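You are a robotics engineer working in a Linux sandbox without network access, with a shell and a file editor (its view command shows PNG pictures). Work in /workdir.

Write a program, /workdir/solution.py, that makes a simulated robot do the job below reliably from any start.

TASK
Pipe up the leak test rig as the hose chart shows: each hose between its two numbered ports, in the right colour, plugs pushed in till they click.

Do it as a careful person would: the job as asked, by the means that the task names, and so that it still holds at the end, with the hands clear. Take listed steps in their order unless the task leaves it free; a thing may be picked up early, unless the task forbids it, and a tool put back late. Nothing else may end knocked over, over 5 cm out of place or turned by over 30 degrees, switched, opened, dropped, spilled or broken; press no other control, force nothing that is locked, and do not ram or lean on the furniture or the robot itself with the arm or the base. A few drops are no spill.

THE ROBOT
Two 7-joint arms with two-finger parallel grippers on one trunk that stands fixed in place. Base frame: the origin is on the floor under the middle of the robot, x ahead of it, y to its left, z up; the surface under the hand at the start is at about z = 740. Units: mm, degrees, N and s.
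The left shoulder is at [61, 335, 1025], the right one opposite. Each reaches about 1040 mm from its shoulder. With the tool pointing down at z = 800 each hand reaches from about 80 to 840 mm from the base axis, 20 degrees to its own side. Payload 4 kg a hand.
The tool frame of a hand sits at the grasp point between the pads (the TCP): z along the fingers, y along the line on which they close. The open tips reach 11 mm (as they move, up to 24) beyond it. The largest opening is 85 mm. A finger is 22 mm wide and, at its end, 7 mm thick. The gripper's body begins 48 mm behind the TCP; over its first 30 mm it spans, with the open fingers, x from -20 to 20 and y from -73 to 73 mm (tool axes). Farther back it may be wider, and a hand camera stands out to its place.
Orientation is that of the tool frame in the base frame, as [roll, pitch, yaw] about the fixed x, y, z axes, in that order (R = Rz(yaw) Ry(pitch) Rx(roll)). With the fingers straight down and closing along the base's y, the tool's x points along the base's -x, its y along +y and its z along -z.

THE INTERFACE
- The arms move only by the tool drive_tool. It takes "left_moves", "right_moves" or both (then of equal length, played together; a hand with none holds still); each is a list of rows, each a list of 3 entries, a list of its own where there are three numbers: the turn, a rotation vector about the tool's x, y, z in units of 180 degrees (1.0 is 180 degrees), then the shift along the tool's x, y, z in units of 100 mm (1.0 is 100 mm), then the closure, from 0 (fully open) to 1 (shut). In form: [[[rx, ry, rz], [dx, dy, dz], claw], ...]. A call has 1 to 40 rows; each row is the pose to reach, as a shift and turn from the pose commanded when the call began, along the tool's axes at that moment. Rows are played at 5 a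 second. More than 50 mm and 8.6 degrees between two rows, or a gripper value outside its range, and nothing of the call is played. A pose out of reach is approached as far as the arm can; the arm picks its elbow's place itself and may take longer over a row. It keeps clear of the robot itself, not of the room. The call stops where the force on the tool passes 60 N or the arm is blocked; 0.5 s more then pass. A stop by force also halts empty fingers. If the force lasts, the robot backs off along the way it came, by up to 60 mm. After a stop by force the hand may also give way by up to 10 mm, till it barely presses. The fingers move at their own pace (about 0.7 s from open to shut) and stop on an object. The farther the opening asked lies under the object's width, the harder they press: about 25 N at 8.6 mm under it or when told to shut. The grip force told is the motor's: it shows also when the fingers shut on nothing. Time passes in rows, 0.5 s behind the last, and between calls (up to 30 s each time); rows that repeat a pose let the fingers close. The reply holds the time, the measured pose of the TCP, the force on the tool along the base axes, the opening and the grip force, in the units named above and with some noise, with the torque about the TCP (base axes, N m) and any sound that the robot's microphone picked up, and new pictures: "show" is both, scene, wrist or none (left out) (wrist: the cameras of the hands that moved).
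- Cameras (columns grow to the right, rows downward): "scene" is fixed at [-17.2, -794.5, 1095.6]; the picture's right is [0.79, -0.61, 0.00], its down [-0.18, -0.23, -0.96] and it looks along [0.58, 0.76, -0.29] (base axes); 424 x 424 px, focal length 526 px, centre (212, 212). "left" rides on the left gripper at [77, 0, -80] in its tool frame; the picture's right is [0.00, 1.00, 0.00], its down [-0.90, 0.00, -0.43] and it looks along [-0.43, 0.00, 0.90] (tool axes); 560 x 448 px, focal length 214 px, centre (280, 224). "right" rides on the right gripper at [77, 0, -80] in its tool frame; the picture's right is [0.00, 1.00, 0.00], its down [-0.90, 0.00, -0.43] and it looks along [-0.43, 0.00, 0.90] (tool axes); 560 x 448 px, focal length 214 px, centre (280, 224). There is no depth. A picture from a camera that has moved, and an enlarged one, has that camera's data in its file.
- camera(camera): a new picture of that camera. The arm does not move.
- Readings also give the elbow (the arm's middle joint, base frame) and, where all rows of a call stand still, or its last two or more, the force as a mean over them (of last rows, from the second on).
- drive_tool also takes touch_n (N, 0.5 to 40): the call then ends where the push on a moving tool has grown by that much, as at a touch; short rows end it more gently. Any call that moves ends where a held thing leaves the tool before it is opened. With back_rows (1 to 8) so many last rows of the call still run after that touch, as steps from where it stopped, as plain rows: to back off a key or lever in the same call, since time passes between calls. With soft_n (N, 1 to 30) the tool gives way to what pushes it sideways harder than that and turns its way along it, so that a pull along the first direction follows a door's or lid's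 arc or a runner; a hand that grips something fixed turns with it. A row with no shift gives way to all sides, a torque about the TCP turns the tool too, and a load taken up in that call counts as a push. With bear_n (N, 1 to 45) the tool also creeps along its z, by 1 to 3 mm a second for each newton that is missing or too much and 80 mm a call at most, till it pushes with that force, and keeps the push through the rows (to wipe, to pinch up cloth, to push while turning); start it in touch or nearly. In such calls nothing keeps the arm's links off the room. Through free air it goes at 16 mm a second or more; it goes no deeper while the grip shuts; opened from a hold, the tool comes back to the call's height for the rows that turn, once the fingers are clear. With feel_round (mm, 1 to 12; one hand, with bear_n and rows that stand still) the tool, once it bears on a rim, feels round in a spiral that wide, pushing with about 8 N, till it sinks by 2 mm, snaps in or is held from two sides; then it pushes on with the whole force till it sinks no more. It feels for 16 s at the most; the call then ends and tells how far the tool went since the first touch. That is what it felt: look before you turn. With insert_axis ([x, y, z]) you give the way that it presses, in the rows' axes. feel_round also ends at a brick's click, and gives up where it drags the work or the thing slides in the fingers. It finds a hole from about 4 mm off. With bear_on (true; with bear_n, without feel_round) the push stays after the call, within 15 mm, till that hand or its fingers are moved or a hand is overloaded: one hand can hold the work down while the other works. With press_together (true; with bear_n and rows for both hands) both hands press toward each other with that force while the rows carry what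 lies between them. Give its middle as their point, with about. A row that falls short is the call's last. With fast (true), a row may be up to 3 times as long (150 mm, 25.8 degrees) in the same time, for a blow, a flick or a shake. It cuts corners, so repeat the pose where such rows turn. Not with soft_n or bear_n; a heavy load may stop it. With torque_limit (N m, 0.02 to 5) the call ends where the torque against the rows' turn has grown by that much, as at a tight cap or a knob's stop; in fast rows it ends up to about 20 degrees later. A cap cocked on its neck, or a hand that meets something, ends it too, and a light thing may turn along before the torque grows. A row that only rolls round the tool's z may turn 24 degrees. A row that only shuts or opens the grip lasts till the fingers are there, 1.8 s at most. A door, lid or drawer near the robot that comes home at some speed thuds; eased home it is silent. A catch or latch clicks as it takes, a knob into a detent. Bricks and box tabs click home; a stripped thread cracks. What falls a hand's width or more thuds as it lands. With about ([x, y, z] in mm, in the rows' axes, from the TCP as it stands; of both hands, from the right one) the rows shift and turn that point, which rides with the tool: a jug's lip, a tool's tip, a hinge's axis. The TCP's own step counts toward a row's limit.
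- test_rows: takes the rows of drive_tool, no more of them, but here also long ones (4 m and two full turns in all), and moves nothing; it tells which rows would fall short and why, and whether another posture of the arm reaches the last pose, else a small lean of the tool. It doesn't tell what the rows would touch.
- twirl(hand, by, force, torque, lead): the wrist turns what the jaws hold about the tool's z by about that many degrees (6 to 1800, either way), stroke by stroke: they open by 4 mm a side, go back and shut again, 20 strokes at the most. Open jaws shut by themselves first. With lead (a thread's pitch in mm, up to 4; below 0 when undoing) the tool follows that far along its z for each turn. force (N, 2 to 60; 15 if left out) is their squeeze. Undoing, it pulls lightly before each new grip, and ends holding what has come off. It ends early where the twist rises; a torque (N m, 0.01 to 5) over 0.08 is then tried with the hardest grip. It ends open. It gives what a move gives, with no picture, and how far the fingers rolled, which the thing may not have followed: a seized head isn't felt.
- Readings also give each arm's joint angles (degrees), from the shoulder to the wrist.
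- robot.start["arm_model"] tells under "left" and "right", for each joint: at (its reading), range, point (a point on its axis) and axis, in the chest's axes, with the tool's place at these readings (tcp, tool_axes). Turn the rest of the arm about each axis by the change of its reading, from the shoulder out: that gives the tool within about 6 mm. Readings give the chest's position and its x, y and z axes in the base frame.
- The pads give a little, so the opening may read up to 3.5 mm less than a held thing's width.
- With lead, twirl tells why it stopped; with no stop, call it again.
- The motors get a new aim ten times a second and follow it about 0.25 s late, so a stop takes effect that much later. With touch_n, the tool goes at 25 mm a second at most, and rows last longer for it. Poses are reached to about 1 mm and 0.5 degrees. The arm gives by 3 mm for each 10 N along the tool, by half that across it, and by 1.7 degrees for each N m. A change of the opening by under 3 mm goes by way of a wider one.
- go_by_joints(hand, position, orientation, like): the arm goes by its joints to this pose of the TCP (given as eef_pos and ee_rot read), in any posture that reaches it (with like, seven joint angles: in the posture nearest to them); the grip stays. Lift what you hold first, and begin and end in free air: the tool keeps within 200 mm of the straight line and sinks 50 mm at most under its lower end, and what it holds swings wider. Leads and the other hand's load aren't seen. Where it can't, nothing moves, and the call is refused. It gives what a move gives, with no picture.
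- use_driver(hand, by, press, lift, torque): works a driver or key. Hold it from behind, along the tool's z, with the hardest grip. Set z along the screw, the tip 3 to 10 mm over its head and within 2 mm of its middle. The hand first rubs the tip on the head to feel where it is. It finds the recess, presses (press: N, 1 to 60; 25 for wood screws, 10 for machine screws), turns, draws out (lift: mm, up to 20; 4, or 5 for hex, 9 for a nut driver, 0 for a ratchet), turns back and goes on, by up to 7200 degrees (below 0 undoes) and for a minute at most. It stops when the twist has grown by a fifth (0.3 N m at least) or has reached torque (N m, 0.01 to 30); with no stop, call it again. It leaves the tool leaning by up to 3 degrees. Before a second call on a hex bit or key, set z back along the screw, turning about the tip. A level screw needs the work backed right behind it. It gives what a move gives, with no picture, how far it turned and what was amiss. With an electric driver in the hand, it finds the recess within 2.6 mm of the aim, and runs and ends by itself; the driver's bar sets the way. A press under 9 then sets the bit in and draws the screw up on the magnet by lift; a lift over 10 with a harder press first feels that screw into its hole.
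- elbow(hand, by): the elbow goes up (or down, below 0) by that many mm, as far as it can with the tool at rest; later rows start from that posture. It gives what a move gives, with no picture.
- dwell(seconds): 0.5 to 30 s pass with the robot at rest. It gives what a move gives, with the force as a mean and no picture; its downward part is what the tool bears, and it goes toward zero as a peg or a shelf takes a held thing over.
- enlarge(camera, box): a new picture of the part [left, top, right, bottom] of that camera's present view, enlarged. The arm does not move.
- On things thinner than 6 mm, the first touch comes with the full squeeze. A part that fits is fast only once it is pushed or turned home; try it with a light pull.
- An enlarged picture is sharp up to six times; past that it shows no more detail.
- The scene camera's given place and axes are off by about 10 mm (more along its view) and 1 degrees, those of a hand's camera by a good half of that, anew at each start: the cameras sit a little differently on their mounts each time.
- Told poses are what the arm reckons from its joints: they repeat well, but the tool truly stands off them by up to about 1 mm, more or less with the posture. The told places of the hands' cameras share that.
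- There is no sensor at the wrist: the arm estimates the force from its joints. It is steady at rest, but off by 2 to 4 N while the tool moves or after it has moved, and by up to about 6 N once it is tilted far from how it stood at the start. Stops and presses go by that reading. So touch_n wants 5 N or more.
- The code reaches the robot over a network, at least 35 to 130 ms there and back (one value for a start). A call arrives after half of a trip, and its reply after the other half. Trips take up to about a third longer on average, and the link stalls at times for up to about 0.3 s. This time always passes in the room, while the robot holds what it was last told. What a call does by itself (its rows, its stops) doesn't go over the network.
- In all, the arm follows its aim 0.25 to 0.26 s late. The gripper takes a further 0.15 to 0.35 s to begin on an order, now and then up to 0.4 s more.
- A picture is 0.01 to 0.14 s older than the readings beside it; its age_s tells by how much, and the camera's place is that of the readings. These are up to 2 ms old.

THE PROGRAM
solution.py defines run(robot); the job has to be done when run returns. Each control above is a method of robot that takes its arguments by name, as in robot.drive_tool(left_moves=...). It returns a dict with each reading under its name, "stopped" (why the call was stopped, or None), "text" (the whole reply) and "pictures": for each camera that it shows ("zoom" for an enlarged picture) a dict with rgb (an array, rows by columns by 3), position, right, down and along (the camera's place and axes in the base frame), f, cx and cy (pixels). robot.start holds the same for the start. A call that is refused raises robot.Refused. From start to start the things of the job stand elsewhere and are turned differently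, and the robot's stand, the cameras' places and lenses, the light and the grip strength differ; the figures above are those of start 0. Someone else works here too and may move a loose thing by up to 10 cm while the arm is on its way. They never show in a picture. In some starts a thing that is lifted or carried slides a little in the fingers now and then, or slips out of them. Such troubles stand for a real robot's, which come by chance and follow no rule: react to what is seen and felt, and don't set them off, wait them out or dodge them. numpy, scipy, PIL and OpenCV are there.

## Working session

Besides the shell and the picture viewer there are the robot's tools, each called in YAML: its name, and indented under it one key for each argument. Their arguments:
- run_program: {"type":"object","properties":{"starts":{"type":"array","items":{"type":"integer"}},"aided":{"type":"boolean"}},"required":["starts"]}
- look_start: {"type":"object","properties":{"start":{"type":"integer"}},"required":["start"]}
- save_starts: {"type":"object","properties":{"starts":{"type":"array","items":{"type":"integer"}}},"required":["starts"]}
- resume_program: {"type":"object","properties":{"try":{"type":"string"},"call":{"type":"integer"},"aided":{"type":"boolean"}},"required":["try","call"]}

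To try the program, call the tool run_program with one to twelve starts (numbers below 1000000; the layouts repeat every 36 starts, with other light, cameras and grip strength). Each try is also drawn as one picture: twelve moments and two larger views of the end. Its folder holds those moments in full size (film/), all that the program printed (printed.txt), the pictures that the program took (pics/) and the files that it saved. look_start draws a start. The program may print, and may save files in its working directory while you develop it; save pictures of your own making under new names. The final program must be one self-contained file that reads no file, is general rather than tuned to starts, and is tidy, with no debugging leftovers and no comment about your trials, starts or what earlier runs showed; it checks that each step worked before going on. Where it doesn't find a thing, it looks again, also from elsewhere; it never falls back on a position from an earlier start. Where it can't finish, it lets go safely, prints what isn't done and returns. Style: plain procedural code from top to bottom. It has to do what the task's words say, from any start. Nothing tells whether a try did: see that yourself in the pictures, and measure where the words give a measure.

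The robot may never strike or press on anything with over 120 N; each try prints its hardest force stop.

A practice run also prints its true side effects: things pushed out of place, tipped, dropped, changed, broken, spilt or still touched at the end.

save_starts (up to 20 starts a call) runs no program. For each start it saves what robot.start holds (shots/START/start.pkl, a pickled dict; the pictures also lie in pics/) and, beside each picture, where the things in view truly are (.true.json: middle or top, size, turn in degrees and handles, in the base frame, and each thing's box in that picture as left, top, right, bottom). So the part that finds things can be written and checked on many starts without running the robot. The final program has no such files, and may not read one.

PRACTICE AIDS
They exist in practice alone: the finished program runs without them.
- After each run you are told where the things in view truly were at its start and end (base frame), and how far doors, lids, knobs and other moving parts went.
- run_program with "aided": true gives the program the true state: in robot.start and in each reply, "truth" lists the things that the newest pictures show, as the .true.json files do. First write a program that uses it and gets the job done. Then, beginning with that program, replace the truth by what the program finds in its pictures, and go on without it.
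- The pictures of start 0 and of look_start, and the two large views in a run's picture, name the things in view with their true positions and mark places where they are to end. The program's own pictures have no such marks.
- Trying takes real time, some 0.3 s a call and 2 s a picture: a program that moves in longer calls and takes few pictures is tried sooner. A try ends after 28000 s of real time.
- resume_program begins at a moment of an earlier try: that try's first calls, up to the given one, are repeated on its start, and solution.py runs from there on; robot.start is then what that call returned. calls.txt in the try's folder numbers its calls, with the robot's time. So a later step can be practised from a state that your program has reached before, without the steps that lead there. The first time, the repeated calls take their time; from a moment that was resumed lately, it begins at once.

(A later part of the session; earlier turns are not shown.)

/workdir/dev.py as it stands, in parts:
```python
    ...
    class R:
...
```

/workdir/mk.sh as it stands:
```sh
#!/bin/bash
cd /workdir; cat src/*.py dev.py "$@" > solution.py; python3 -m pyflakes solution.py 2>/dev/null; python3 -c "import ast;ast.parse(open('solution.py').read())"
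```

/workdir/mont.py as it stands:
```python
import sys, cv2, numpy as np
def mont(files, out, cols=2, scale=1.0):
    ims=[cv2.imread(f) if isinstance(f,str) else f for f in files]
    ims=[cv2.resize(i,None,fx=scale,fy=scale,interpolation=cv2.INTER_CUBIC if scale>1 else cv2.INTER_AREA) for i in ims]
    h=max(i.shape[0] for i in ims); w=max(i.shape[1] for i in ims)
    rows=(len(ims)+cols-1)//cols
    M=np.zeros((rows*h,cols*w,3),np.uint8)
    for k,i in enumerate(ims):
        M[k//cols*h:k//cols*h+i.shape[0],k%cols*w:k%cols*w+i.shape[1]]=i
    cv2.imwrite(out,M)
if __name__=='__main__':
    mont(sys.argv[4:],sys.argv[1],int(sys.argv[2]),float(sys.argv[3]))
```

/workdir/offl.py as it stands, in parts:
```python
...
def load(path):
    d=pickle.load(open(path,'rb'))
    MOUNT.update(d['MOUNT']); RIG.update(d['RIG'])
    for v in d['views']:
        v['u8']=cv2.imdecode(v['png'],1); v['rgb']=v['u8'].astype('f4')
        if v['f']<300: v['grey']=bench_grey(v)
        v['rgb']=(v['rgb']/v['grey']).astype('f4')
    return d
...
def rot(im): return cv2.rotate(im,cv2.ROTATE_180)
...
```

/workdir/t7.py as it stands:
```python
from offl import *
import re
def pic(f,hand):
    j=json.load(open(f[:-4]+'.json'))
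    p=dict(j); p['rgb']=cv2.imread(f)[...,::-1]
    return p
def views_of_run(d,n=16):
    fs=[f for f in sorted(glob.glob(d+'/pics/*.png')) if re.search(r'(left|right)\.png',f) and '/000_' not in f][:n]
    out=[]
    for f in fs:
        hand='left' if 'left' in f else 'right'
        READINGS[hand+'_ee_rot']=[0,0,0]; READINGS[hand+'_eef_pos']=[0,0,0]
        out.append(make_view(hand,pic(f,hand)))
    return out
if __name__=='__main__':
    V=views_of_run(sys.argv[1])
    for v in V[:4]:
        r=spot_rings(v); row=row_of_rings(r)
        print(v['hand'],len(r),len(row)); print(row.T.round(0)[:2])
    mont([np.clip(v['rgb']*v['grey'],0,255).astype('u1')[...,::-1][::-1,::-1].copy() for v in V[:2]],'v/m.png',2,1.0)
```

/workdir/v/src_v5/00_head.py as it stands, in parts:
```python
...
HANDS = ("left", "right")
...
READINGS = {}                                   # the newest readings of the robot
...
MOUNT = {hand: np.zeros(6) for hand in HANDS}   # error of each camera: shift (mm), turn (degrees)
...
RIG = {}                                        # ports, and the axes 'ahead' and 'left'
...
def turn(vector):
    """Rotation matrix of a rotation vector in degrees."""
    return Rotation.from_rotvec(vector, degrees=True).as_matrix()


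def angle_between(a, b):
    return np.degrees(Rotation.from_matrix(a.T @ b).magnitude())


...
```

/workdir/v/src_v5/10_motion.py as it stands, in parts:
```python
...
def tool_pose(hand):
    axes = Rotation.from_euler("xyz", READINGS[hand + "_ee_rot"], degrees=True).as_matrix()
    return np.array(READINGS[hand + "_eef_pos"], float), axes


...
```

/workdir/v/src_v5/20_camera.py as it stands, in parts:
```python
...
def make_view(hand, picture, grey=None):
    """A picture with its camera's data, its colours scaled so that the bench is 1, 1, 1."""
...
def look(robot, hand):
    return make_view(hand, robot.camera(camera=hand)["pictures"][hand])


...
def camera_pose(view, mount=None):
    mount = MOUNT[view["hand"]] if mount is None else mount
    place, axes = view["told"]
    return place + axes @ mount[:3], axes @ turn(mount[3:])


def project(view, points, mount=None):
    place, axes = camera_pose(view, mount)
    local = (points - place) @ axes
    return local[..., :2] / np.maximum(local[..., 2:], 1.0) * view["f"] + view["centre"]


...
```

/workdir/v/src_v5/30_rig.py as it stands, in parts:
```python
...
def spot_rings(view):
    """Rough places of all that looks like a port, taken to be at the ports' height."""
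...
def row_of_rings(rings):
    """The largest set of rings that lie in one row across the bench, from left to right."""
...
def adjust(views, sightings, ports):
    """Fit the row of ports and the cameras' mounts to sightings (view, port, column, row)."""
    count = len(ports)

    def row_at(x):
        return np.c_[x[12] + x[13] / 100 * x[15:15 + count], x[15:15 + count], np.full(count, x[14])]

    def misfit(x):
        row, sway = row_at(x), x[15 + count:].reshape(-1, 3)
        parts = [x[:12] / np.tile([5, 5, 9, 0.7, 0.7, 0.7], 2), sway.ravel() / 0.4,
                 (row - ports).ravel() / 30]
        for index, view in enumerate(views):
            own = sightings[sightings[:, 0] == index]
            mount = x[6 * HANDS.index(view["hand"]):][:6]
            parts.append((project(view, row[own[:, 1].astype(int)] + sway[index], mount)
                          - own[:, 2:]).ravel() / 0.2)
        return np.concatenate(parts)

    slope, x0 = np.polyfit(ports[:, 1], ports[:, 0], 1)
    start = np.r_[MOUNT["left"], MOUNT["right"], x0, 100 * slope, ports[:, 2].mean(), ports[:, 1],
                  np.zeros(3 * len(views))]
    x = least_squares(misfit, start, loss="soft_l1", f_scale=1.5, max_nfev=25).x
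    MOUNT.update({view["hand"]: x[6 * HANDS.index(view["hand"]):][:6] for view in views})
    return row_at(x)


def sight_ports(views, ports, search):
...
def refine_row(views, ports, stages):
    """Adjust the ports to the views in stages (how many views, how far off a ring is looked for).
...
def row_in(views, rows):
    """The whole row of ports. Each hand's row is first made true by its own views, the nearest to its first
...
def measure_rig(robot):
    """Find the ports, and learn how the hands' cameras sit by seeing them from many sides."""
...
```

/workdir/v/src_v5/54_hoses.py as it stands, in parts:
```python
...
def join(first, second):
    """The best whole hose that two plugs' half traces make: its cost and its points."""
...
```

```bash
cd /workdir; cat > t13.py <<'E'
from t7 import *
_adj=adjust
def adjust_v(views,sightings,ports):
    row=_adj(views,sightings,ports)
    res=[]
    for i,v in enumerate(views):
        own=sightings[sightings[:,0]==i]
        r=np.linalg.norm(project(v,row[own[:,1].astype(int)])-own[:,2:],axis=1) if len(own) else np.zeros(1)
        res.append('%d:%.1f'%(len(own),np.median(r)))
    print(len(ports),'x %.1f z %.1f y0 %.1f'%(row[:,0].mean(),row[:,2].mean(),row[0,1]),MOUNT['left'].round(1),MOUNT['right'].round(1),' '.join(res))
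    return row
import offl
offl.refine_row.__globals__['adjust']=adjust_v
d=sys.argv[1]
RIG.clear(); MOUNT.update({h:np.zeros(6) for h in HANDS})
V=views_of_run(d,18)
rows=[row_of_rings(spot_rings(v)) for v in V[:2]]
for r in rows: print(r.T[:2].round(0))
p=row_in(V,rows)
print(np.diff(p[:,1]))
E
python3 t13.py runs/025_start122
```

```text
[[ 595.  595.  595.  596.  596.  596.  597.  597.  597.  598.  598.  598.]
 [ 291.  248.  199.  156.  113.   64.   16.  -28.  -72. -122. -165. -214.]]
[[ 592.  593.  593.  595.  595.  595.  596.  596.  597.  597.  597.  598.  598.  600.]
 [ 189.  149.  106.   60.   14.  -29.  -71. -118. -160. -208. -251. -300. -343. -393.]]
12 x 592.9 z 769.7 y0 289.0 [-0.4  0.9  2.8  0.8  0.   0. ] [0. 0. 0. 0. 0. 0.] 11:0.3 11:0.3
12 x 588.3 z 771.6 y0 287.2 [-1.  -0.5  1.9  0.7  0.   0.2] [0. 0. 0. 0. 0. 0.] 12:0.3 11:0.5 10:0.2
12 x 592.8 z 770.7 y0 284.2 [-4.2  0.1  6.1  0.5 -0.   0.3] [0. 0. 0. 0. 0. 0.] 12:0.5 11:0.4 10:0.4 9:0.2 9:0.2 10:0.1 12:0.1 12:0.2 9:0.3
12 x 592.9 z 770.7 y0 284.3 [-4.1  0.1  6.1  0.5 -0.   0.3] [0. 0. 0. 0. 0. 0.] 11:0.5 11:0.4 10:0.4 9:0.2 9:0.1 10:0.1 12:0.1 12:0.1 9:0.3
14 x 596.2 z 772.0 y0 197.7 [-4.1  0.1  6.1  0.5 -0.   0.3] [-1.2 -0.7 -0.2 -0.1  0.1  1. ] 14:0.2 12:0.2
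14 x 597.1 z 773.3 y0 198.3 [-4.1  0.1  6.1  0.5 -0.   0.3] [ 0.2 -1.4 -1.6 -0.4 -0.7  1.6] 14:0.3 12:0.3 10:0.2
14 x 603.6 z 765.1 y0 190.0 [-4.1  0.1  6.1  0.5 -0.   0.3] [-5.2 -1.  15.5  0.7  0.3  1. ] 14:0.4 12:0.9 10:2.6 14:0.6 14:2.0 10:1.6 8:4.3 8:3.0 9:1.7
14 x 603.6 z 764.8 y0 189.7 [-4.1  0.1  6.1  0.5 -0.   0.3] [-5.1 -1.2 15.6  0.7  0.3  1. ] 14:0.5 12:0.9 10:2.6 14:0.6 14:2.0 10:1.6 8:4.3 8:3.1 9:1.7
16 x 594.6 z 768.2 y0 285.8 [-5.2 -1.4  4.4  0.5  0.1  0.1] [-0.5 -1.4 11.8  0.7 -0.6  0.4] 12:0.4 8:0.8 11:0.6 6:1.1 10:0.5 5:1.9 9:0.6 9:1.7 9:0.8 8:2.8 10:0.6 6:1.6 12:0.7 7:4.5 12:0.4 7:4.0 9:0.6 5:1.2
16 x 594.4 z 767.9 y0 284.2 [-8.2 -1.9  6.6  0.5  0.6  0.2] [ 9.7 -1.9  5.9  0.9 -1.8  0.4] 12:0.8 8:3.0 11:0.4 7:2.5 10:0.6 7:2.5 9:0.4 9:3.3 9:0.8 9:2.7 10:0.8 8:1.5 13:0.8 8:3.8 14:0.3 8:5.2 9:0.5 7:1.4
[-42.73 -47.68 -42.53 -42.44 -47.35 -47.25 -42.08 -42.18 -46.6  -41.07 -46.06 -41.87 -47.53 -43.05 -49.08]
```

```bash
cd /workdir; cat > t14.py <<'E'
from t7 import *
d=sys.argv[1]
V=views_of_run(d,18)
old=pickle.load(open(sorted(glob.glob('runs/025_start108/*_scene.pkl'))[0],'rb'))
ports=old['RIG']['ports']
ims=[]
for v in V[1::2]:
    im=np.clip(v['rgb']*v['grey'],0,255).astype('u1')[...,::-1].copy()
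    for q in project(v,ports): cv2.circle(im,tuple((q*16).astype(int)),20,(0,255,0),-1,cv2.LINE_AA,4)
    ims.append(rot(im[:300]))
mont(ims,'v/m.png',3,1.0)
E
python3 t14.py runs/025_start122; for f in runs/025_start122/pics/0[0-2]*_right.json; do cat $f; echo; done
```

```text
{"position": [351.1, -168.1, 1182.2], "right": [0.0002, 1.0, 0.0039], "down": [0.9048, -0.0019, 0.4257], "along": [0.4257, 0.0034, -0.9048], "f": 214.2, "cx": 280.0, "cy": 224.0, "age_s": 0.123}
{"position": [359.7, -160.7, 956.4], "right": [-0.003, 1.0, -0.0016], "down": [0.4481, 0.0028, 0.894], "along": [0.894, 0.0019, -0.4481], "f": 214.2, "cx": 280.0, "cy": 224.0, "age_s": 0.111}
{"position": [377.8, -206.0, 920.9], "right": [0.0011, 1.0, 0.0041], "down": [0.4459, -0.0042, 0.8951], "along": [0.8951, 0.0008, -0.4459], "f": 214.2, "cx": 280.0, "cy": 224.0, "age_s": 0.096}
{"position": [396.7, -250.6, 884.8], "right": [0.0008, 1.0, -0.0012], "down": [0.4191, 0.0007, 0.908], "along": [0.908, -0.0012, -0.4191], "f": 214.2, "cx": 280.0, "cy": 224.0, "age_s": 0.112}
{"position": [409.7, -353.7, 889.5], "right": [-0.4402, 0.8979, -0.0019], "down": [0.4531, 0.2239, 0.8629], "along": [0.7752, 0.3789, -0.5053], "f": 214.2, "cx": 280.0, "cy": 224.0, "age_s": 0.114}
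{"position": [405.7, -320.4, 889.8], "right": [-0.1615, 0.9523, 0.2589], "down": [0.5463, -0.1322, 0.827], "along": [0.8218, 0.2751, -0.4989], "f": 214.2, "cx": 280.0, "cy": 224.0, "age_s": 0.113}
{"position": [444.9, -252.1, 948.8], "right": [-0.0028, 1.0, 0.0053], "down": [0.7924, -0.001, 0.6099], "along": [0.6099, 0.0059, -0.7924], "f": 214.2, "cx": 280.0, "cy": 224.0, "age_s": 0.122}
{"position": [406.7, -180.9, 890.5], "right": [0.1637, 0.9494, -0.268], "down": [0.5539, 0.1363, 0.8214], "along": [0.8164, -0.2829, -0.5035], "f": 214.2, "cx": 280.0, "cy": 224.0, "age_s": 0.113}
{"position": [408.7, -149.5, 890.2], "right": [0.4371, 0.8994, 0.0039], "down": [0.456, -0.2254, 0.861], "along": [0.7753, -0.3746, -0.5086], "f": 214.2, "cx": 280.0, "cy": 224.0, "age_s": 0.099}
```

View /workdir/v/m.png

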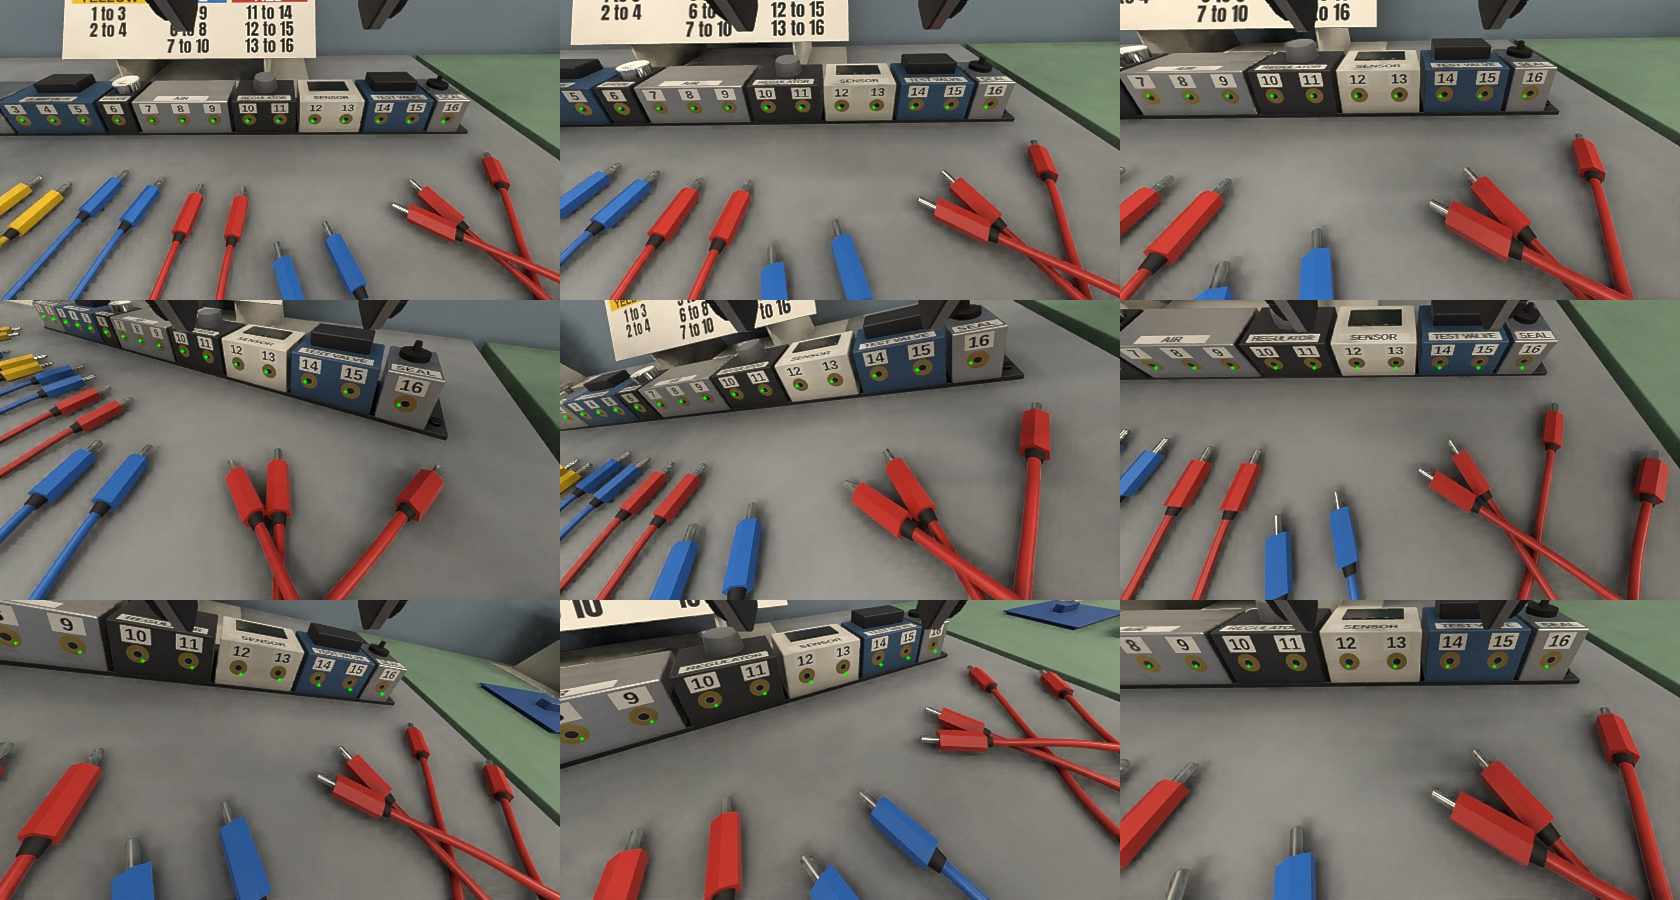

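```bash
cd /workdir; cp src/30_rig.py /tmp/30_rig.bak; sed -i 's/max_nfev=25).x/max_nfev=300).x/' src/30_rig.py; time python3 t13.py runs/025_start122 | tail -7; cp /tmp/30_rig.bak src/30_rig.py
python3 - <<'E'
p='/workdir/src/30_rig.py'; s=open(p).read()
old='''    start = np.r_[MOUNT["left"], MOUNT["right"], x0, 100 * slope, ports[:, 2].mean(), ports[:, 1],
                  np.zeros(3 * len(views))]
    x = least_squares(misfit, start, loss="soft_l1", f_scale=1.5, max_nfev=25).x
'''
new='''    x = np.r_[MOUNT["left"], MOUNT["right"], x0, 100 * slope, ports[:, 2].mean(), ports[:, 1], np.zeros(3 * len(views))]
    weights = 1.0
    for tolerance in (30, 10, 4, 1.5, 1.5):
        weights = 1 / np.hypot(1, misfit(x) / tolerance) ** 0.75
        x = least_squares(lambda x: weights * misfit(x), x, method="lm", xtol=1e-3, ftol=1e-3).x
'''
assert old in s
open(p,'w').write(s.replace(old,new.replace("    weights = 1.0\n","")))
E
time python3 t13.py runs/025_start122 | tail -11
```

```text
14 x 596.2 z 772.0 y0 197.7 [-4.1  0.1  6.1  0.5 -0.   0.3] [-1.2 -0.7 -0.2 -0.1  0.1  1. ] 14:0.2 12:0.2
14 x 597.1 z 773.3 y0 198.3 [-4.1  0.1  6.1  0.5 -0.   0.3] [ 0.2 -1.4 -1.6 -0.4 -0.7  1.6] 14:0.3 12:0.3 10:0.2
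14 x 603.6 z 765.1 y0 190.0 [-4.1  0.1  6.1  0.5 -0.   0.3] [-5.2 -1.  15.5  0.7  0.3  1. ] 14:0.4 12:0.9 10:2.6 14:0.6 14:2.0 10:1.6 8:4.3 8:3.0 9:1.7
14 x 603.6 z 764.8 y0 189.7 [-4.1  0.1  6.1  0.5 -0.   0.3] [-5.1 -1.2 15.6  0.7  0.3  1. ] 14:0.5 12:0.9 10:2.6 14:0.6 14:2.0 10:1.6 8:4.3 8:3.1 9:1.7
16 x 594.6 z 768.2 y0 285.8 [-5.2 -1.4  4.4  0.5  0.1  0.1] [-0.5 -1.4 11.8  0.7 -0.6  0.4] 12:0.4 8:0.8 11:0.6 6:1.1 10:0.5 5:1.9 9:0.6 9:1.7 9:0.8 8:2.8 10:0.6 6:1.6 12:0.7 7:4.5 12:0.4 7:4.0 9:0.6 5:1.2
16 x 594.4 z 767.9 y0 284.2 [-8.2 -1.9  6.6  0.5  0.6  0.2] [ 9.7 -1.9  5.9  0.9 -1.8  0.4] 12:0.8 8:3.0 11:0.4 7:2.5 10:0.6 7:2.5 9:0.4 9:3.3 9:0.8 9:2.7 10:0.8 8:1.5 13:0.8 8:3.8 14:0.3 8:5.2 9:0.5 7:1.4
[-42.73 -47.68 -42.53 -42.44 -47.35 -47.25 -42.08 -42.18 -46.6  -41.07 -46.06 -41.87 -47.53 -43.05 -49.08]
12 x 592.9 z 769.6 y0 289.1 [-0.4  1.   2.7  0.9  0.1  0. ] [0. 0. 0. 0. 0. 0.] 11:0.3 11:0.3
12 x 588.5 z 771.5 y0 287.2 [-0.9 -0.4  2.1  0.7  0.   0.2] [0. 0. 0. 0. 0. 0.] 12:0.3 11:0.5 10:0.2
12 x 592.8 z 770.6 y0 284.2 [-4.2  0.1  6.1  0.5 -0.   0.3] [0. 0. 0. 0. 0. 0.] 12:0.5 11:0.4 10:0.4 9:0.2 9:0.1 10:0.1 12:0.1 12:0.2 9:0.3
12 x 592.9 z 770.7 y0 284.3 [-4.1  0.1  6.   0.5 -0.   0.3] [0. 0. 0. 0. 0. 0.] 11:0.5 11:0.4 10:0.4 9:0.1 9:0.1 10:0.1 12:0.1 12:0.1 9:0.3
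14 x 596.3 z 772.1 y0 197.7 [-4.1  0.1  6.   0.5 -0.   0.3] [-1.2 -0.7 -0.2 -0.1  0.   1. ] 14:0.2 12:0.2
14 x 597.2 z 773.5 y0 198.3 [-4.1  0.1  6.   0.5 -0.   0.3] [ 0.2 -1.4 -1.7 -0.4 -0.8  1.7] 14:0.3 12:0.3 10:0.2
14 x 603.6 z 765.0 y0 190.0 [-4.1  0.1  6.   0.5 -0.   0.3] [-5.5 -1.1 15.4  0.7  0.3  1. ] 14:0.4 12:1.0 10:2.6 14:0.5 14:2.0 10:1.5 8:4.4 8:3.0 9:1.8
14 x 603.5 z 764.6 y0 189.6 [-4.1  0.1  6.   0.5 -0.   0.3] [-5.4 -1.3 15.5  0.7  0.3  1. ] 14:0.4 12:1.0 10:2.7 14:0.6 14:1.9 10:1.6 8:4.4 8:3.1 9:1.9
16 x 594.5 z 768.4 y0 286.3 [-4.7 -1.3  3.8  0.5  0.1  0.1] [-2.3 -1.3 11.2  0.8 -0.4  0.4] 12:0.4 7:0.5 11:0.6 6:1.0 10:0.4 5:1.9 9:0.6 9:1.3 9:0.8 7:2.9 10:0.5 6:1.5 12:0.6 7:4.7 12:0.4 7:3.9 9:0.6 5:1.2
16 x 594.1 z 768.0 y0 283.9 [-7.1 -1.9  7.4  0.5  0.5  0.2] [10.8 -1.9  5.8  0.9 -1.9  0.4] 12:0.8 8:3.0 11:0.3 7:2.4 10:0.6 6:2.4 9:0.2 9:3.4 9:0.8 9:2.5 10:0.7 7:1.6 13:0.7 8:3.6 14:0.2 8:5.5 9:0.4 7:1.5
[-42.46 -47.42 -42.35 -42.28 -47.18 -47.15 -42.02 -42.07 -46.81 -41.31 -45.91 -41.83 -47.53 -43.   -49.1 ]
real	0m6.662s
user	0m8.747s
sys	0m0.171s

real	0m6.551s
user	0m6.354s
sys	0m0.157s
```

```bash
cd /workdir; cp /tmp/30_rig.bak src/30_rig.py; cat > t15.py <<'E'
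from t7 import *
d=sys.argv[1]; k=int(sys.argv[2])
V=views_of_run(d,18)[k::2]
old=pickle.load(open(sorted(glob.glob(sys.argv[3]+'/*_scene.pkl'))[0],'rb'))
ports=old['RIG']['ports']
S=sight_ports(V,ports,8)
def model(x,v,P):
    place,axes=camera_pose(v,x[:6]); l=(P+x[10:13]-place)@axes; u=l[:,:2]/l[:,2:]
    return u*(1+x[7]/100*(u**2).sum(1,keepdims=True))*v['f']*(1+x[6]/100)+v['centre']+x[8:10]
for name,free in (('mount',[0,1,2,3,4,5,10,11,12]),('f',[0,1,2,3,4,5,6,10,11,12]),('f,k',[0,1,2,3,4,5,6,7,10,11,12]),('all',range(13))):
    def full(z):
        x=np.zeros(13); x[list(free)]=z; return x
    def res(z): return [model(full(z),v,ports[S[S[:,0]==i,1].astype(int)])-S[S[:,0]==i,2:] for i,v in enumerate(V)]
    z=least_squares(lambda z:np.concatenate(res(z)).ravel(),np.zeros(len(free))).x
    print(name,full(z),[round(float(np.median(np.linalg.norm(r,axis=1))),1) for r in res(z)])
    if name=='mount':
        for i,r in enumerate(res(z)): print('   ',S[S[:,0]==i,1].astype(int)+1,r.T.round(1).tolist())
E
python3 t15.py runs/025_start122 1 runs/025_start108
```

```text
mount [-2.92 -2.09 12.55  0.14  0.45  0.66  0.    0.    0.    0.    8.84 -2.36 -4.12] [0.3, 1.1, 2.4, 1.1, 1.6, 2.0, 3.5, 3.4, 1.0]
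    [ 3  4  5  6  7  8  9 10 11 12 13 14 15 16] [[-0.4, -0.2, -0.2, -0.0, -0.1, 0.0, 0.1, 0.1, 0.2, 0.1, 0.1, -0.0, -0.0, -0.1], [-0.3, -0.3, -0.3, -0.3, -0.1, 0.0, 0.0, -0.0, -0.0, 0.2, 0.3, 0.2, 0.3, 0.4]]
    [ 5  6  7  8  9 10 11 12 13 14 15 16] [[1.0, 1.1, 1.1, 1.0, 1.2, 1.2, 1.1, 1.1, 1.0, 0.9, 0.9, 0.9], [-0.0, 0.1, 0.1, 0.0, 0.1, 0.1, 0.0, 0.2, 0.2, 0.2, 0.2, 0.2]]
    [ 7  8  9 10 11 12 13 14 15 16] [[2.5, 2.5, 2.4, 2.3, 2.3, 2.3, 2.2, 2.2, 2.2, 2.2], [1.2, 1.1, 1.0, 0.8, 0.9, 0.7, 0.7, 0.5, 0.5, 0.5]]
    [ 1  2  3  4  5  6  7  8  9 10 11 12 13 14 15 16] [[-1.7, -0.9, -1.0, -0.8, -0.7, -0.9, -0.6, -0.7, -0.7, -0.9, -0.8, -1.0, -1.1, -1.4, -1.8, -2.4], [-0.6, -0.5, -0.3, -0.2, 0.1, -0.0, -0.1, 0.4, 0.7, 0.8, 1.1, 1.3, 1.5, 1.9, 2.1, 2.3]]
    [ 2  3  4  5  6  7  8  9 10 11 12 13 14 15 16] [[1.1, 0.7, 0.8, 0.8, 0.8, 0.7, 0.7, 0.7, 0.7, 0.5, 0.6, 0.4, 0.4, 0.2, -0.0], [0.5, 0.6, 0.8, 0.9, 1.0, 1.0, 1.2, 1.5, 1.6, 1.9, 2.2, 2.4, 2.8, 3.1, 3.5]]
    [ 7  8  9 10 11 12 13 14 15 16] [[-2.7, -2.1, -1.7, -1.4, -1.1, -1.1, -1.1, -1.3, -1.7, -2.1], [0.8, 1.0, 0.9, 1.0, 1.0, 1.4, 1.4, 1.6, 1.8, 1.7]]
    [ 9 10 11 12 13 14 15 16] [[-3.1, -1.7, -0.9, -0.5, -0.4, -0.5, -0.7, -1.0], [-4.4, -4.1, -3.8, -3.5, -3.4, -3.3, -3.1, -3.2]]
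    [ 9 10 11 12 13 14 15] [[-2.8, -1.7, -1.1, -0.8, -0.9, -0.8, -1.0], [-3.3, -3.4, -3.4, -3.3, -3.1, -2.9, -2.7]]
    [ 8  9 10 11 12 13 14 15 16] [[0.7, 0.9, 1.0, 1.2, 1.1, 1.0, 0.9, 0.6, 0.3], [-0.4, -0.3, -0.4, -0.2, -0.3, -0.2, -0.2, -0.1, -0.2]]
f [-2.92 -2.07 12.43  0.14  0.46  0.66  0.06  0.    0.    0.    8.87 -2.33 -4.12] [0.2, 1.1, 2.4, 1.1, 1.6, 2.0, 3.5, 3.4, 1.0]
f,k [-2.81 -2.08 12.46  0.14  0.44  0.66  0.08 -0.06  0.    0.    8.87 -2.31 -4.11] [0.2, 1.1, 2.4, 1.1, 1.6, 2.0, 3.5, 3.4, 1.0]
all [-3.44 -3.57 11.46  1.5   0.43  0.57  0.44  0.04 -1.18 -7.09  9.1  -1.79 -3.62] [0.4, 0.9, 2.4, 0.8, 1.2, 1.8, 3.5, 3.5, 1.4]
```

```bash
cd /workdir; cat > x2.py <<'E'

_lwb = look_with_both
def look_with_both(robot, places, axes):
    views = _lwb(robot, places, axes)
    p0 = {h: tool_pose(h) for h in HANDS}
    READINGS.update(robot.dwell(seconds=1.5))
    again = [look(robot, hand) for hand in HANDS]
    for h, a, b in zip(HANDS, views, again):
        sh = cv2.phaseCorrelate(a['rgb'][:240, :, 1].copy(), b['rgb'][:240, :, 1].copy())[0]
        print(h, np.round(READINGS[h + '_joint angles']).astype(int).tolist(), 'pix', np.round(sh, 2).tolist(), 'told', (b['told'][0] - a['told'][0]).round(1), round(angle_between(a['told'][1], b['told'][1]), 2), 'F', READINGS[h + '_ft_force'], 'cam in tool', ((b['told'][0] - tool_pose(h)[0]) @ tool_pose(h)[1]).round(1))
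    return again
def run(robot):
    READINGS.update(robot.start)
    measure_rig(robot)
    print(MOUNT, RIG['ports'][:, 2].mean(), np.diff(RIG['ports'][:, 1]))
E
./mk.sh x2.py
```

```text
(no output)
```

resume_program:
  try: "025_start122"
  call: 1

```text
start 122: the program ran to its end; ended at 41 s after 54 calls; force stops 0; side effects: none; picture: runs/026_start122/film.png
truly, at the start (base frame, mm): yellow hose middle [426.0, 361.0, 744.0]; yellow hose plug middle [538.0, 343.0, 748.0], turned -111.0 degrees; yellow hose plug middle [522.0, 300.0, 748.0], turned -111.0 degrees; yellow hose middle [382.0, 115.0, 747.0]; yellow hose plug middle [496.0, 115.0, 748.0], turned -102.0 degrees; yellow hose plug middle [488.0, 74.0, 748.0], turned -100.0 degrees; blue hose middle [369.0, 174.0, 746.0]; blue hose plug middle [474.0, 221.0, 748.0], turned -77.0 degrees; blue hose plug middle [479.0, 184.0, 749.0], turned -71.0 degrees; blue hose middle [389.0, 21.0, 744.0]; blue hose plug middle [502.0, 22.0, 748.0], turned -101.0 degrees; blue hose plug middle [493.0, -23.0, 748.0], turned -101.0 degrees; blue hose middle [336.0, -223.0, 744.0]; blue hose plug middle [433.0, -164.0, 748.0], turned -70.0 degrees; blue hose plug middle [449.0, -207.0, 748.0], turned -70.0 degrees; red hose middle [372.0, -88.0, 744.0]
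truly, at the end (base frame, mm): yellow hose middle [426.0, 361.0, 744.0]; yellow hose plug middle [538.0, 343.0, 748.0], turned -111.0 degrees; yellow hose plug middle [522.0, 300.0, 748.0], turned -111.0 degrees; yellow hose middle [382.0, 115.0, 747.0]; yellow hose plug middle [496.0, 115.0, 748.0], turned -102.0 degrees; yellow hose plug middle [488.0, 74.0, 748.0], turned -100.0 degrees; blue hose middle [369.0, 174.0, 746.0]; blue hose plug middle [474.0, 221.0, 748.0], turned -77.0 degrees; blue hose plug middle [479.0, 184.0, 749.0], turned -71.0 degrees; blue hose middle [389.0, 21.0, 744.0]; blue hose plug middle [502.0, 22.0, 748.0], turned -101.0 degrees; blue hose plug middle [493.0, -23.0, 748.0], turned -101.0 degrees; blue hose middle [336.0, -223.0, 744.0]; blue hose plug middle [433.0, -164.0, 748.0], turned -70.0 degrees; blue hose plug middle [449.0, -207.0, 748.0], turned -70.0 degrees; red hose middle [372.0, -88.0, 744.0]
[0.1, 0.1, -1.1] cam in tool [ 76.4   0.4 -80.1]
right [12, 15, -30, 130, 82, 31, 69] pix [0.04, 0.08] told [ 0.  -0.1  0. ] 0.01 F [-2.4, -0.6, 2.2] cam in tool [ 77.   -0.5 -80.7]
left [21, 21, -19, 130, 95, 29, 55] pix [0.02, -0.15] told [-0.1  0.1  0.1] 0.02 F [0.1, -1.1, -0.9] cam in tool [ 76.7   0.7 -80.4]
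right [3, 20, -30, 135, 106, 28, 52] pix [-0.11, -0.29] told [0.  0.1 0.1] 0.02 F [-1.4, 0.1, 0.5] cam in tool [ 77.1  -0.4 -80.6]
left [21, 29, -20, 131, 112, 35, 39] pix [0.04, -0.16] told [-0.1  0.1  0. ] 0.03 F [-0.5, -0.2, 0.0] cam in tool [ 76.6   0.3 -80.3]
right [-12, 30, -39, 139, 128, 38, 40] pix [0.08, 0.07] told [0.  0.1 0. ] 0.05 F [0.0, 1.4, 1.1] cam in tool [ 77.1  -0.2 -80.4]
left [32, 37, -23, 108, 67, 51, 54] pix [-0.76, -0.56] told [0.1 0.8 0.2] 0.05 F [1.1, -1.8, 0.4] cam in tool [ 76.1   0.4 -80.1]
right [-43, 31, -43, 132, 158, 5, 57] pix [0.0, -0.04] told [ 0.1 -0.1  0.1] 0.03 F [-2.5, 2.1, -0.3] cam in tool [ 77.1  -0.  -80.5]
left [31, 39, -24, 106, 68, 57, 76] pix [-0.01, -0.02] told [ 0.1 -0.2  0.5] 0.07 F [-0.1, -0.3, 0.0] cam in tool [ 76.4   0.7 -80.1]
right [-47, 35, -48, 130, 149, 5, 48] pix [-0.18, 0.19] told [0.  0.1 0. ] 0.05 F [-0.9, -1.7, 0.3] cam in tool [ 77.    0.2 -80.7]
left [-9, 41, -52, 99, 49, 53, 117] pix [-0.01, -0.06] told [0.  0.  0.1] 0.01 F [0.7, -1.4, 2.1] cam in tool [ 76.5   0.6 -80.4]
right [30, 28, 27, 107, 162, -37, 7] pix [-0.04, -0.01] told [0. 0. 0.] 0.01 F [0.8, 0.3, 0.8] cam in tool [ 77.3  -0.4 -80.4]
left [-33, 39, -57, 131, 122, 22, 60] pix [-0.0, -0.02] told [0.  0.  0.1] 0.01 F [-0.7, -1.5, -1.0] cam in tool [ 76.7   0.8 -80.3]
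right [77, 43, 61, 121, 162, -16, -20] pix [0.2, 0.07] told [ 0.  -0.1 -0.1] 0.03 F [-0.1, -0.7, 0.8] cam in tool [ 76.9  -0.8 -80.5]
left [-26, 33, -48, 132, 124, 18, 76] pix [0.02, -0.02] told [0. 0. 0.] 0.03 F [0.2, -1.0, -1.3] cam in tool [ 76.7   0.5 -80.4]
right [78, 42, 62, 123, 147, -15, -25] pix [0.08, 0.03] told [0. 0. 0.] 0.01 F [0.0, -2.2, 0.5] cam in tool [ 76.5  -0.7 -80.1]
left [0, 39, -41, 119, 92, 38, 70] pix [-0.57, -0.04] told [0.  0.3 0. ] 0.05 F [0.4, -0.7, -0.5] cam in tool [ 76.5   0.7 -80. ]
right [23, 28, 12, 127, 163, 4, 3] pix [-0.2, 0.25] told [ 0.   0.1 -0.1] 0.02 F [-1.1, -2.1, 1.5] cam in tool [ 77.2  -0.6 -80.4]
{'left': array([-6.7, -1.4,  6.2,  0.5,  0.5,  0.1]), 'right': array([ 7.8, -1.3, 11.9,  0.8, -1.3,  0.3])} 768.1690389210369 [-42.6 -47.7 -42.5 -42.6 -47.5 -47.5 -42.4 -42.5 -47.5 -41.3 -45.  -40.9 -46.4 -41.9 -47.5]
```

```bash
cd /workdir; cat > t16.py <<'E'
from t7 import *
d=sys.argv[1]; k=int(sys.argv[2])
V=views_of_run(d,18)[k::2]
old=pickle.load(open(sorted(glob.glob(sys.argv[3]+'/*_scene.pkl'))[0],'rb'))
ports=old['RIG']['ports']
S=sight_ports(V,ports,8)
for i,v in enumerate(V):
    own=S[S[:,0]==i]; P=ports[own[:,1].astype(int)]
    place,axes=v['told']
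    f=least_squares(lambda x:np.r_[(project(v,P,x)-own[:,2:]).ravel()/0.2,x/[10,10,10,.5,.5,.5]],np.zeros(6))
    g=least_squares(lambda x:(project(v,P,np.r_[x,0,0,0])-own[:,2:]).ravel(),np.zeros(3))
    print(i,'6dof',f.x,'rms %.2f'%(np.sqrt(np.mean(f.fun[:-6]**2))*0.2),' shift only',g.x,'base',axes@g.x,'rms %.2f'%np.sqrt(np.mean(g.fun**2)))
E
python3 t16.py runs/025_start122 1 runs/025_start108; python3 t16.py runs/025_start122 0 runs/025_start108
```

```text
0 6dof [ 0.22 -2.82  2.63  0.03  0.36  0.54] rms 0.06  shift only [ 3.18 -2.27  1.78] base [ 0.57  3.18 -2.83] rms 0.82
1 6dof [ 0.96 -2.67  2.46  0.03  0.41  0.62] rms 0.04  shift only [ 3.71 -2.01  1.49] base [ 0.44  3.72 -2.45] rms 0.95
2 6dof [ 1.66 -1.79  2.55  0.02  0.47  0.76] rms 0.03  shift only [ 4.19 -0.93  1.46] base [ 0.94  4.19 -1.46] rms 1.13
3 6dof [ 3.11 -1.31  3.21 -0.11  0.14  0.23] rms 0.15  shift only [ 3.78 -0.38  2.27] base [-0.08  4.17 -1.48] rms 0.49
4 6dof [ 2.08 -1.88  3.05 -0.03  0.5   0.4 ] rms 0.06  shift only [ 4.89 -1.04  0.49] base [-0.96  4.93  0.16] rms 0.95
5 6dof [ 0.06 -5.48  3.23  0.05 -0.    0.53] rms 0.08  shift only [-0.09 -5.06  3.25] base [-2.03 -0.07 -5.66] rms 0.78
6 6dof [-0.78 -6.23  3.28  0.31 -0.25  0.7 ] rms 0.03  shift only [-2.09 -6.84  3.44] base [-1.32 -3.89 -6.79] rms 0.94
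7 6dof [-3.04 -5.78  3.41  0.31 -0.14  0.67] rms 0.05  shift only [-3.53 -6.21  3.44] base [-1.71 -3.07 -7.11] rms 0.82
8 6dof [ 0.93 -4.25  2.43  0.04  0.27  0.63] rms 0.04  shift only [ 1.95 -3.88  2.  ] base [-0.54  1.94 -4.33] rms 1.06
0 6dof [-6.41 -3.03  7.45  0.02  0.01  0.34] rms 0.04  shift only [-6.02 -3.66  7.46] base [ 5.04 -6.02 -6.61] rms 0.44
1 6dof [-6.51 -1.61  7.66  0.    0.02  0.3 ] rms 0.05  shift only [-6.24 -2.08  7.7 ] base [ 5.96 -6.23 -5.31] rms 0.43
2 6dof [-6.43 -2.01  7.76  0.01  0.03  0.29] rms 0.03  shift only [-6.21 -2.48  7.84] base [ 6.15 -6.16 -5.51] rms 0.41
3 6dof [-5.98 -2.09  7.07 -0.03 -0.05  0.11] rms 0.04  shift only [-6.12 -2.18  7.  ] base [ 7.09 -3.39 -5.43] rms 0.15
4 6dof [-6.38 -1.28  7.26 -0.02  0.03  0.16] rms 0.04  shift only [-6.26 -1.39  7.29] base [ 6.23 -3.73 -6.45] rms 0.24
5 6dof [-6.43 -1.47  7.82  0.02 -0.01  0.3 ] rms 0.05  shift only [-6.54 -1.85  7.8 ] base [ 3.28 -6.55 -7.31] rms 0.45
6 6dof [-6.47 -1.42  7.87  0.11  0.03  0.39] rms 0.09  shift only [-6.2  -2.48  7.94] base [ 4.15 -8.43 -4.39] rms 0.74
7 6dof [-6.35 -0.18  8.3   0.23  0.07  0.45] rms 0.09  shift only [-6.06 -1.86  8.93] base [ 3.34 -8.43 -6.14] rms 0.88
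8 6dof [-7.09 -0.9   7.38  0.01  0.17  0.29] rms 0.07  shift only [-6.48 -1.22  7.73] base [ 5.68 -6.46 -5.42] rms 0.46
```

```bash
cd /workdir; cat runs/026_start122/printed.txt | cut -c1-60; cat > t17.py <<'E'
from t7 import *
import re
d='runs/026_start122'
J={h:[] for h in HANDS}
for l in open(d+'/printed.txt'):
    m=re.match(r'(left|right) (\[.*?\])',l)
    if m: J[m[1]].append(np.array(eval(m[2]),float))
st=pickle.load(open('shots/14/start.pkl','rb'))
def axes_of(hand,q):
    m=st['arm_model'][hand]; R=np.eye(3); t=np.zeros(3); out=[]
    for a,p,ax,qq in zip(m['at'],np.array(m['point']),np.array(m['axis']),q):
        out.append((R@p+t+[0,0,1025],R@ax))
        r=turn(ax*(qq-a)); t=R@(p-r@p)+t; R=R@r
    return out,R@m['tcp']+t+[0,0,1025]
fs=[f for f in sorted(glob.glob(d+'/pics/*.png')) if re.search(r'(left|right)\.png',f) and '/000_' not in f]
old=pickle.load(open(sorted(glob.glob('runs/025_start108/*_scene.pkl'))[0],'rb')); ports=old['RIG']['ports']
for hand in HANDS:
    READINGS[hand+'_ee_rot']=[0,0,0]; READINGS[hand+'_eef_pos']=[0,0,0]
    own=[f for f in fs if hand in f][-18:][1::2]
    V=[make_view(hand,pic(f,hand)) for f in own]; S=sight_ports(V,ports,10)
    A=[axes_of(hand,q)[0] for q in J[hand]]
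    def res(x):
        out=[]
        for i,v in enumerate(V):
            o=S[S[:,0]==i]; P=ports[o[:,1].astype(int)]+x[12:15]
            P=P-sum(np.radians(dq)*np.cross(ax,P-p) for dq,(p,ax) in zip(x[6:12],A[i]))
            out.append((project(v,P,x[:6])-o[:,2:]).ravel())
        return out
    f=least_squares(lambda x:np.r_[np.concatenate(res(x))/0.2,x/[5,5,9,.7,.7,.7,.15,.15,.15,.15,.15,.15,1,1,1]],np.zeros(15))
    print(hand,'mount',f.x[:6],'dq',f.x[6:12],'port',f.x[12:],[round(float(np.sqrt(np.mean(r**2))),2) for r in res(f.x)])
E
python3 t17.py
```

```text
left [19, 14, -21, 130, 80, 28, 70] pix [-0.0, 0.05] told [ 
right [12, 15, -30, 130, 82, 31, 69] pix [0.04, 0.08] told [
left [21, 21, -19, 130, 95, 29, 55] pix [0.02, -0.15] told [
right [3, 20, -30, 135, 106, 28, 52] pix [-0.11, -0.29] told
left [21, 29, -20, 131, 112, 35, 39] pix [0.04, -0.16] told 
right [-12, 30, -39, 139, 128, 38, 40] pix [0.08, 0.07] told
left [32, 37, -23, 108, 67, 51, 54] pix [-0.76, -0.56] told 
right [-43, 31, -43, 132, 158, 5, 57] pix [0.0, -0.04] told 
left [31, 39, -24, 106, 68, 57, 76] pix [-0.01, -0.02] told 
right [-47, 35, -48, 130, 149, 5, 48] pix [-0.18, 0.19] told
left [-9, 41, -52, 99, 49, 53, 117] pix [-0.01, -0.06] told 
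right [30, 28, 27, 107, 162, -37, 7] pix [-0.04, -0.01] told
left [-33, 39, -57, 131, 122, 22, 60] pix [-0.0, -0.02] told
right [77, 43, 61, 121, 162, -16, -20] pix [0.2, 0.07] told 
left [-26, 33, -48, 132, 124, 18, 76] pix [0.02, -0.02] told
right [78, 42, 62, 123, 147, -15, -25] pix [0.08, 0.03] told
left [0, 39, -41, 119, 92, 38, 70] pix [-0.57, -0.04] told [
right [23, 28, 12, 127, 163, 4, 3] pix [-0.2, 0.25] told [ 0
{'left': array([-6.7, -1.4,  6.2,  0.5,  0.5,  0.1]), 'right
left mount [-5.14  0.73  7.71  0.52  0.1   0.27] dq [ 0.1   0.02 -0.03 -0.01 -0.04  0.02] port [-0.51  0.68 -0.11] [0.11, 0.14, 0.11, 0.13, 0.13, 0.1, 0.08, 0.13, 0.19]
right mount [-0.19  0.84  4.19  0.69 -0.23  0.91] dq [-0.31 -0.06 -0.55  0.23  0.42 -0.12] port [-0.62 -0.37 -0.5 ] [0.13, 0.12, 0.04, 0.13, 0.09, 0.07, 0.07, 0.09, 0.15]
```

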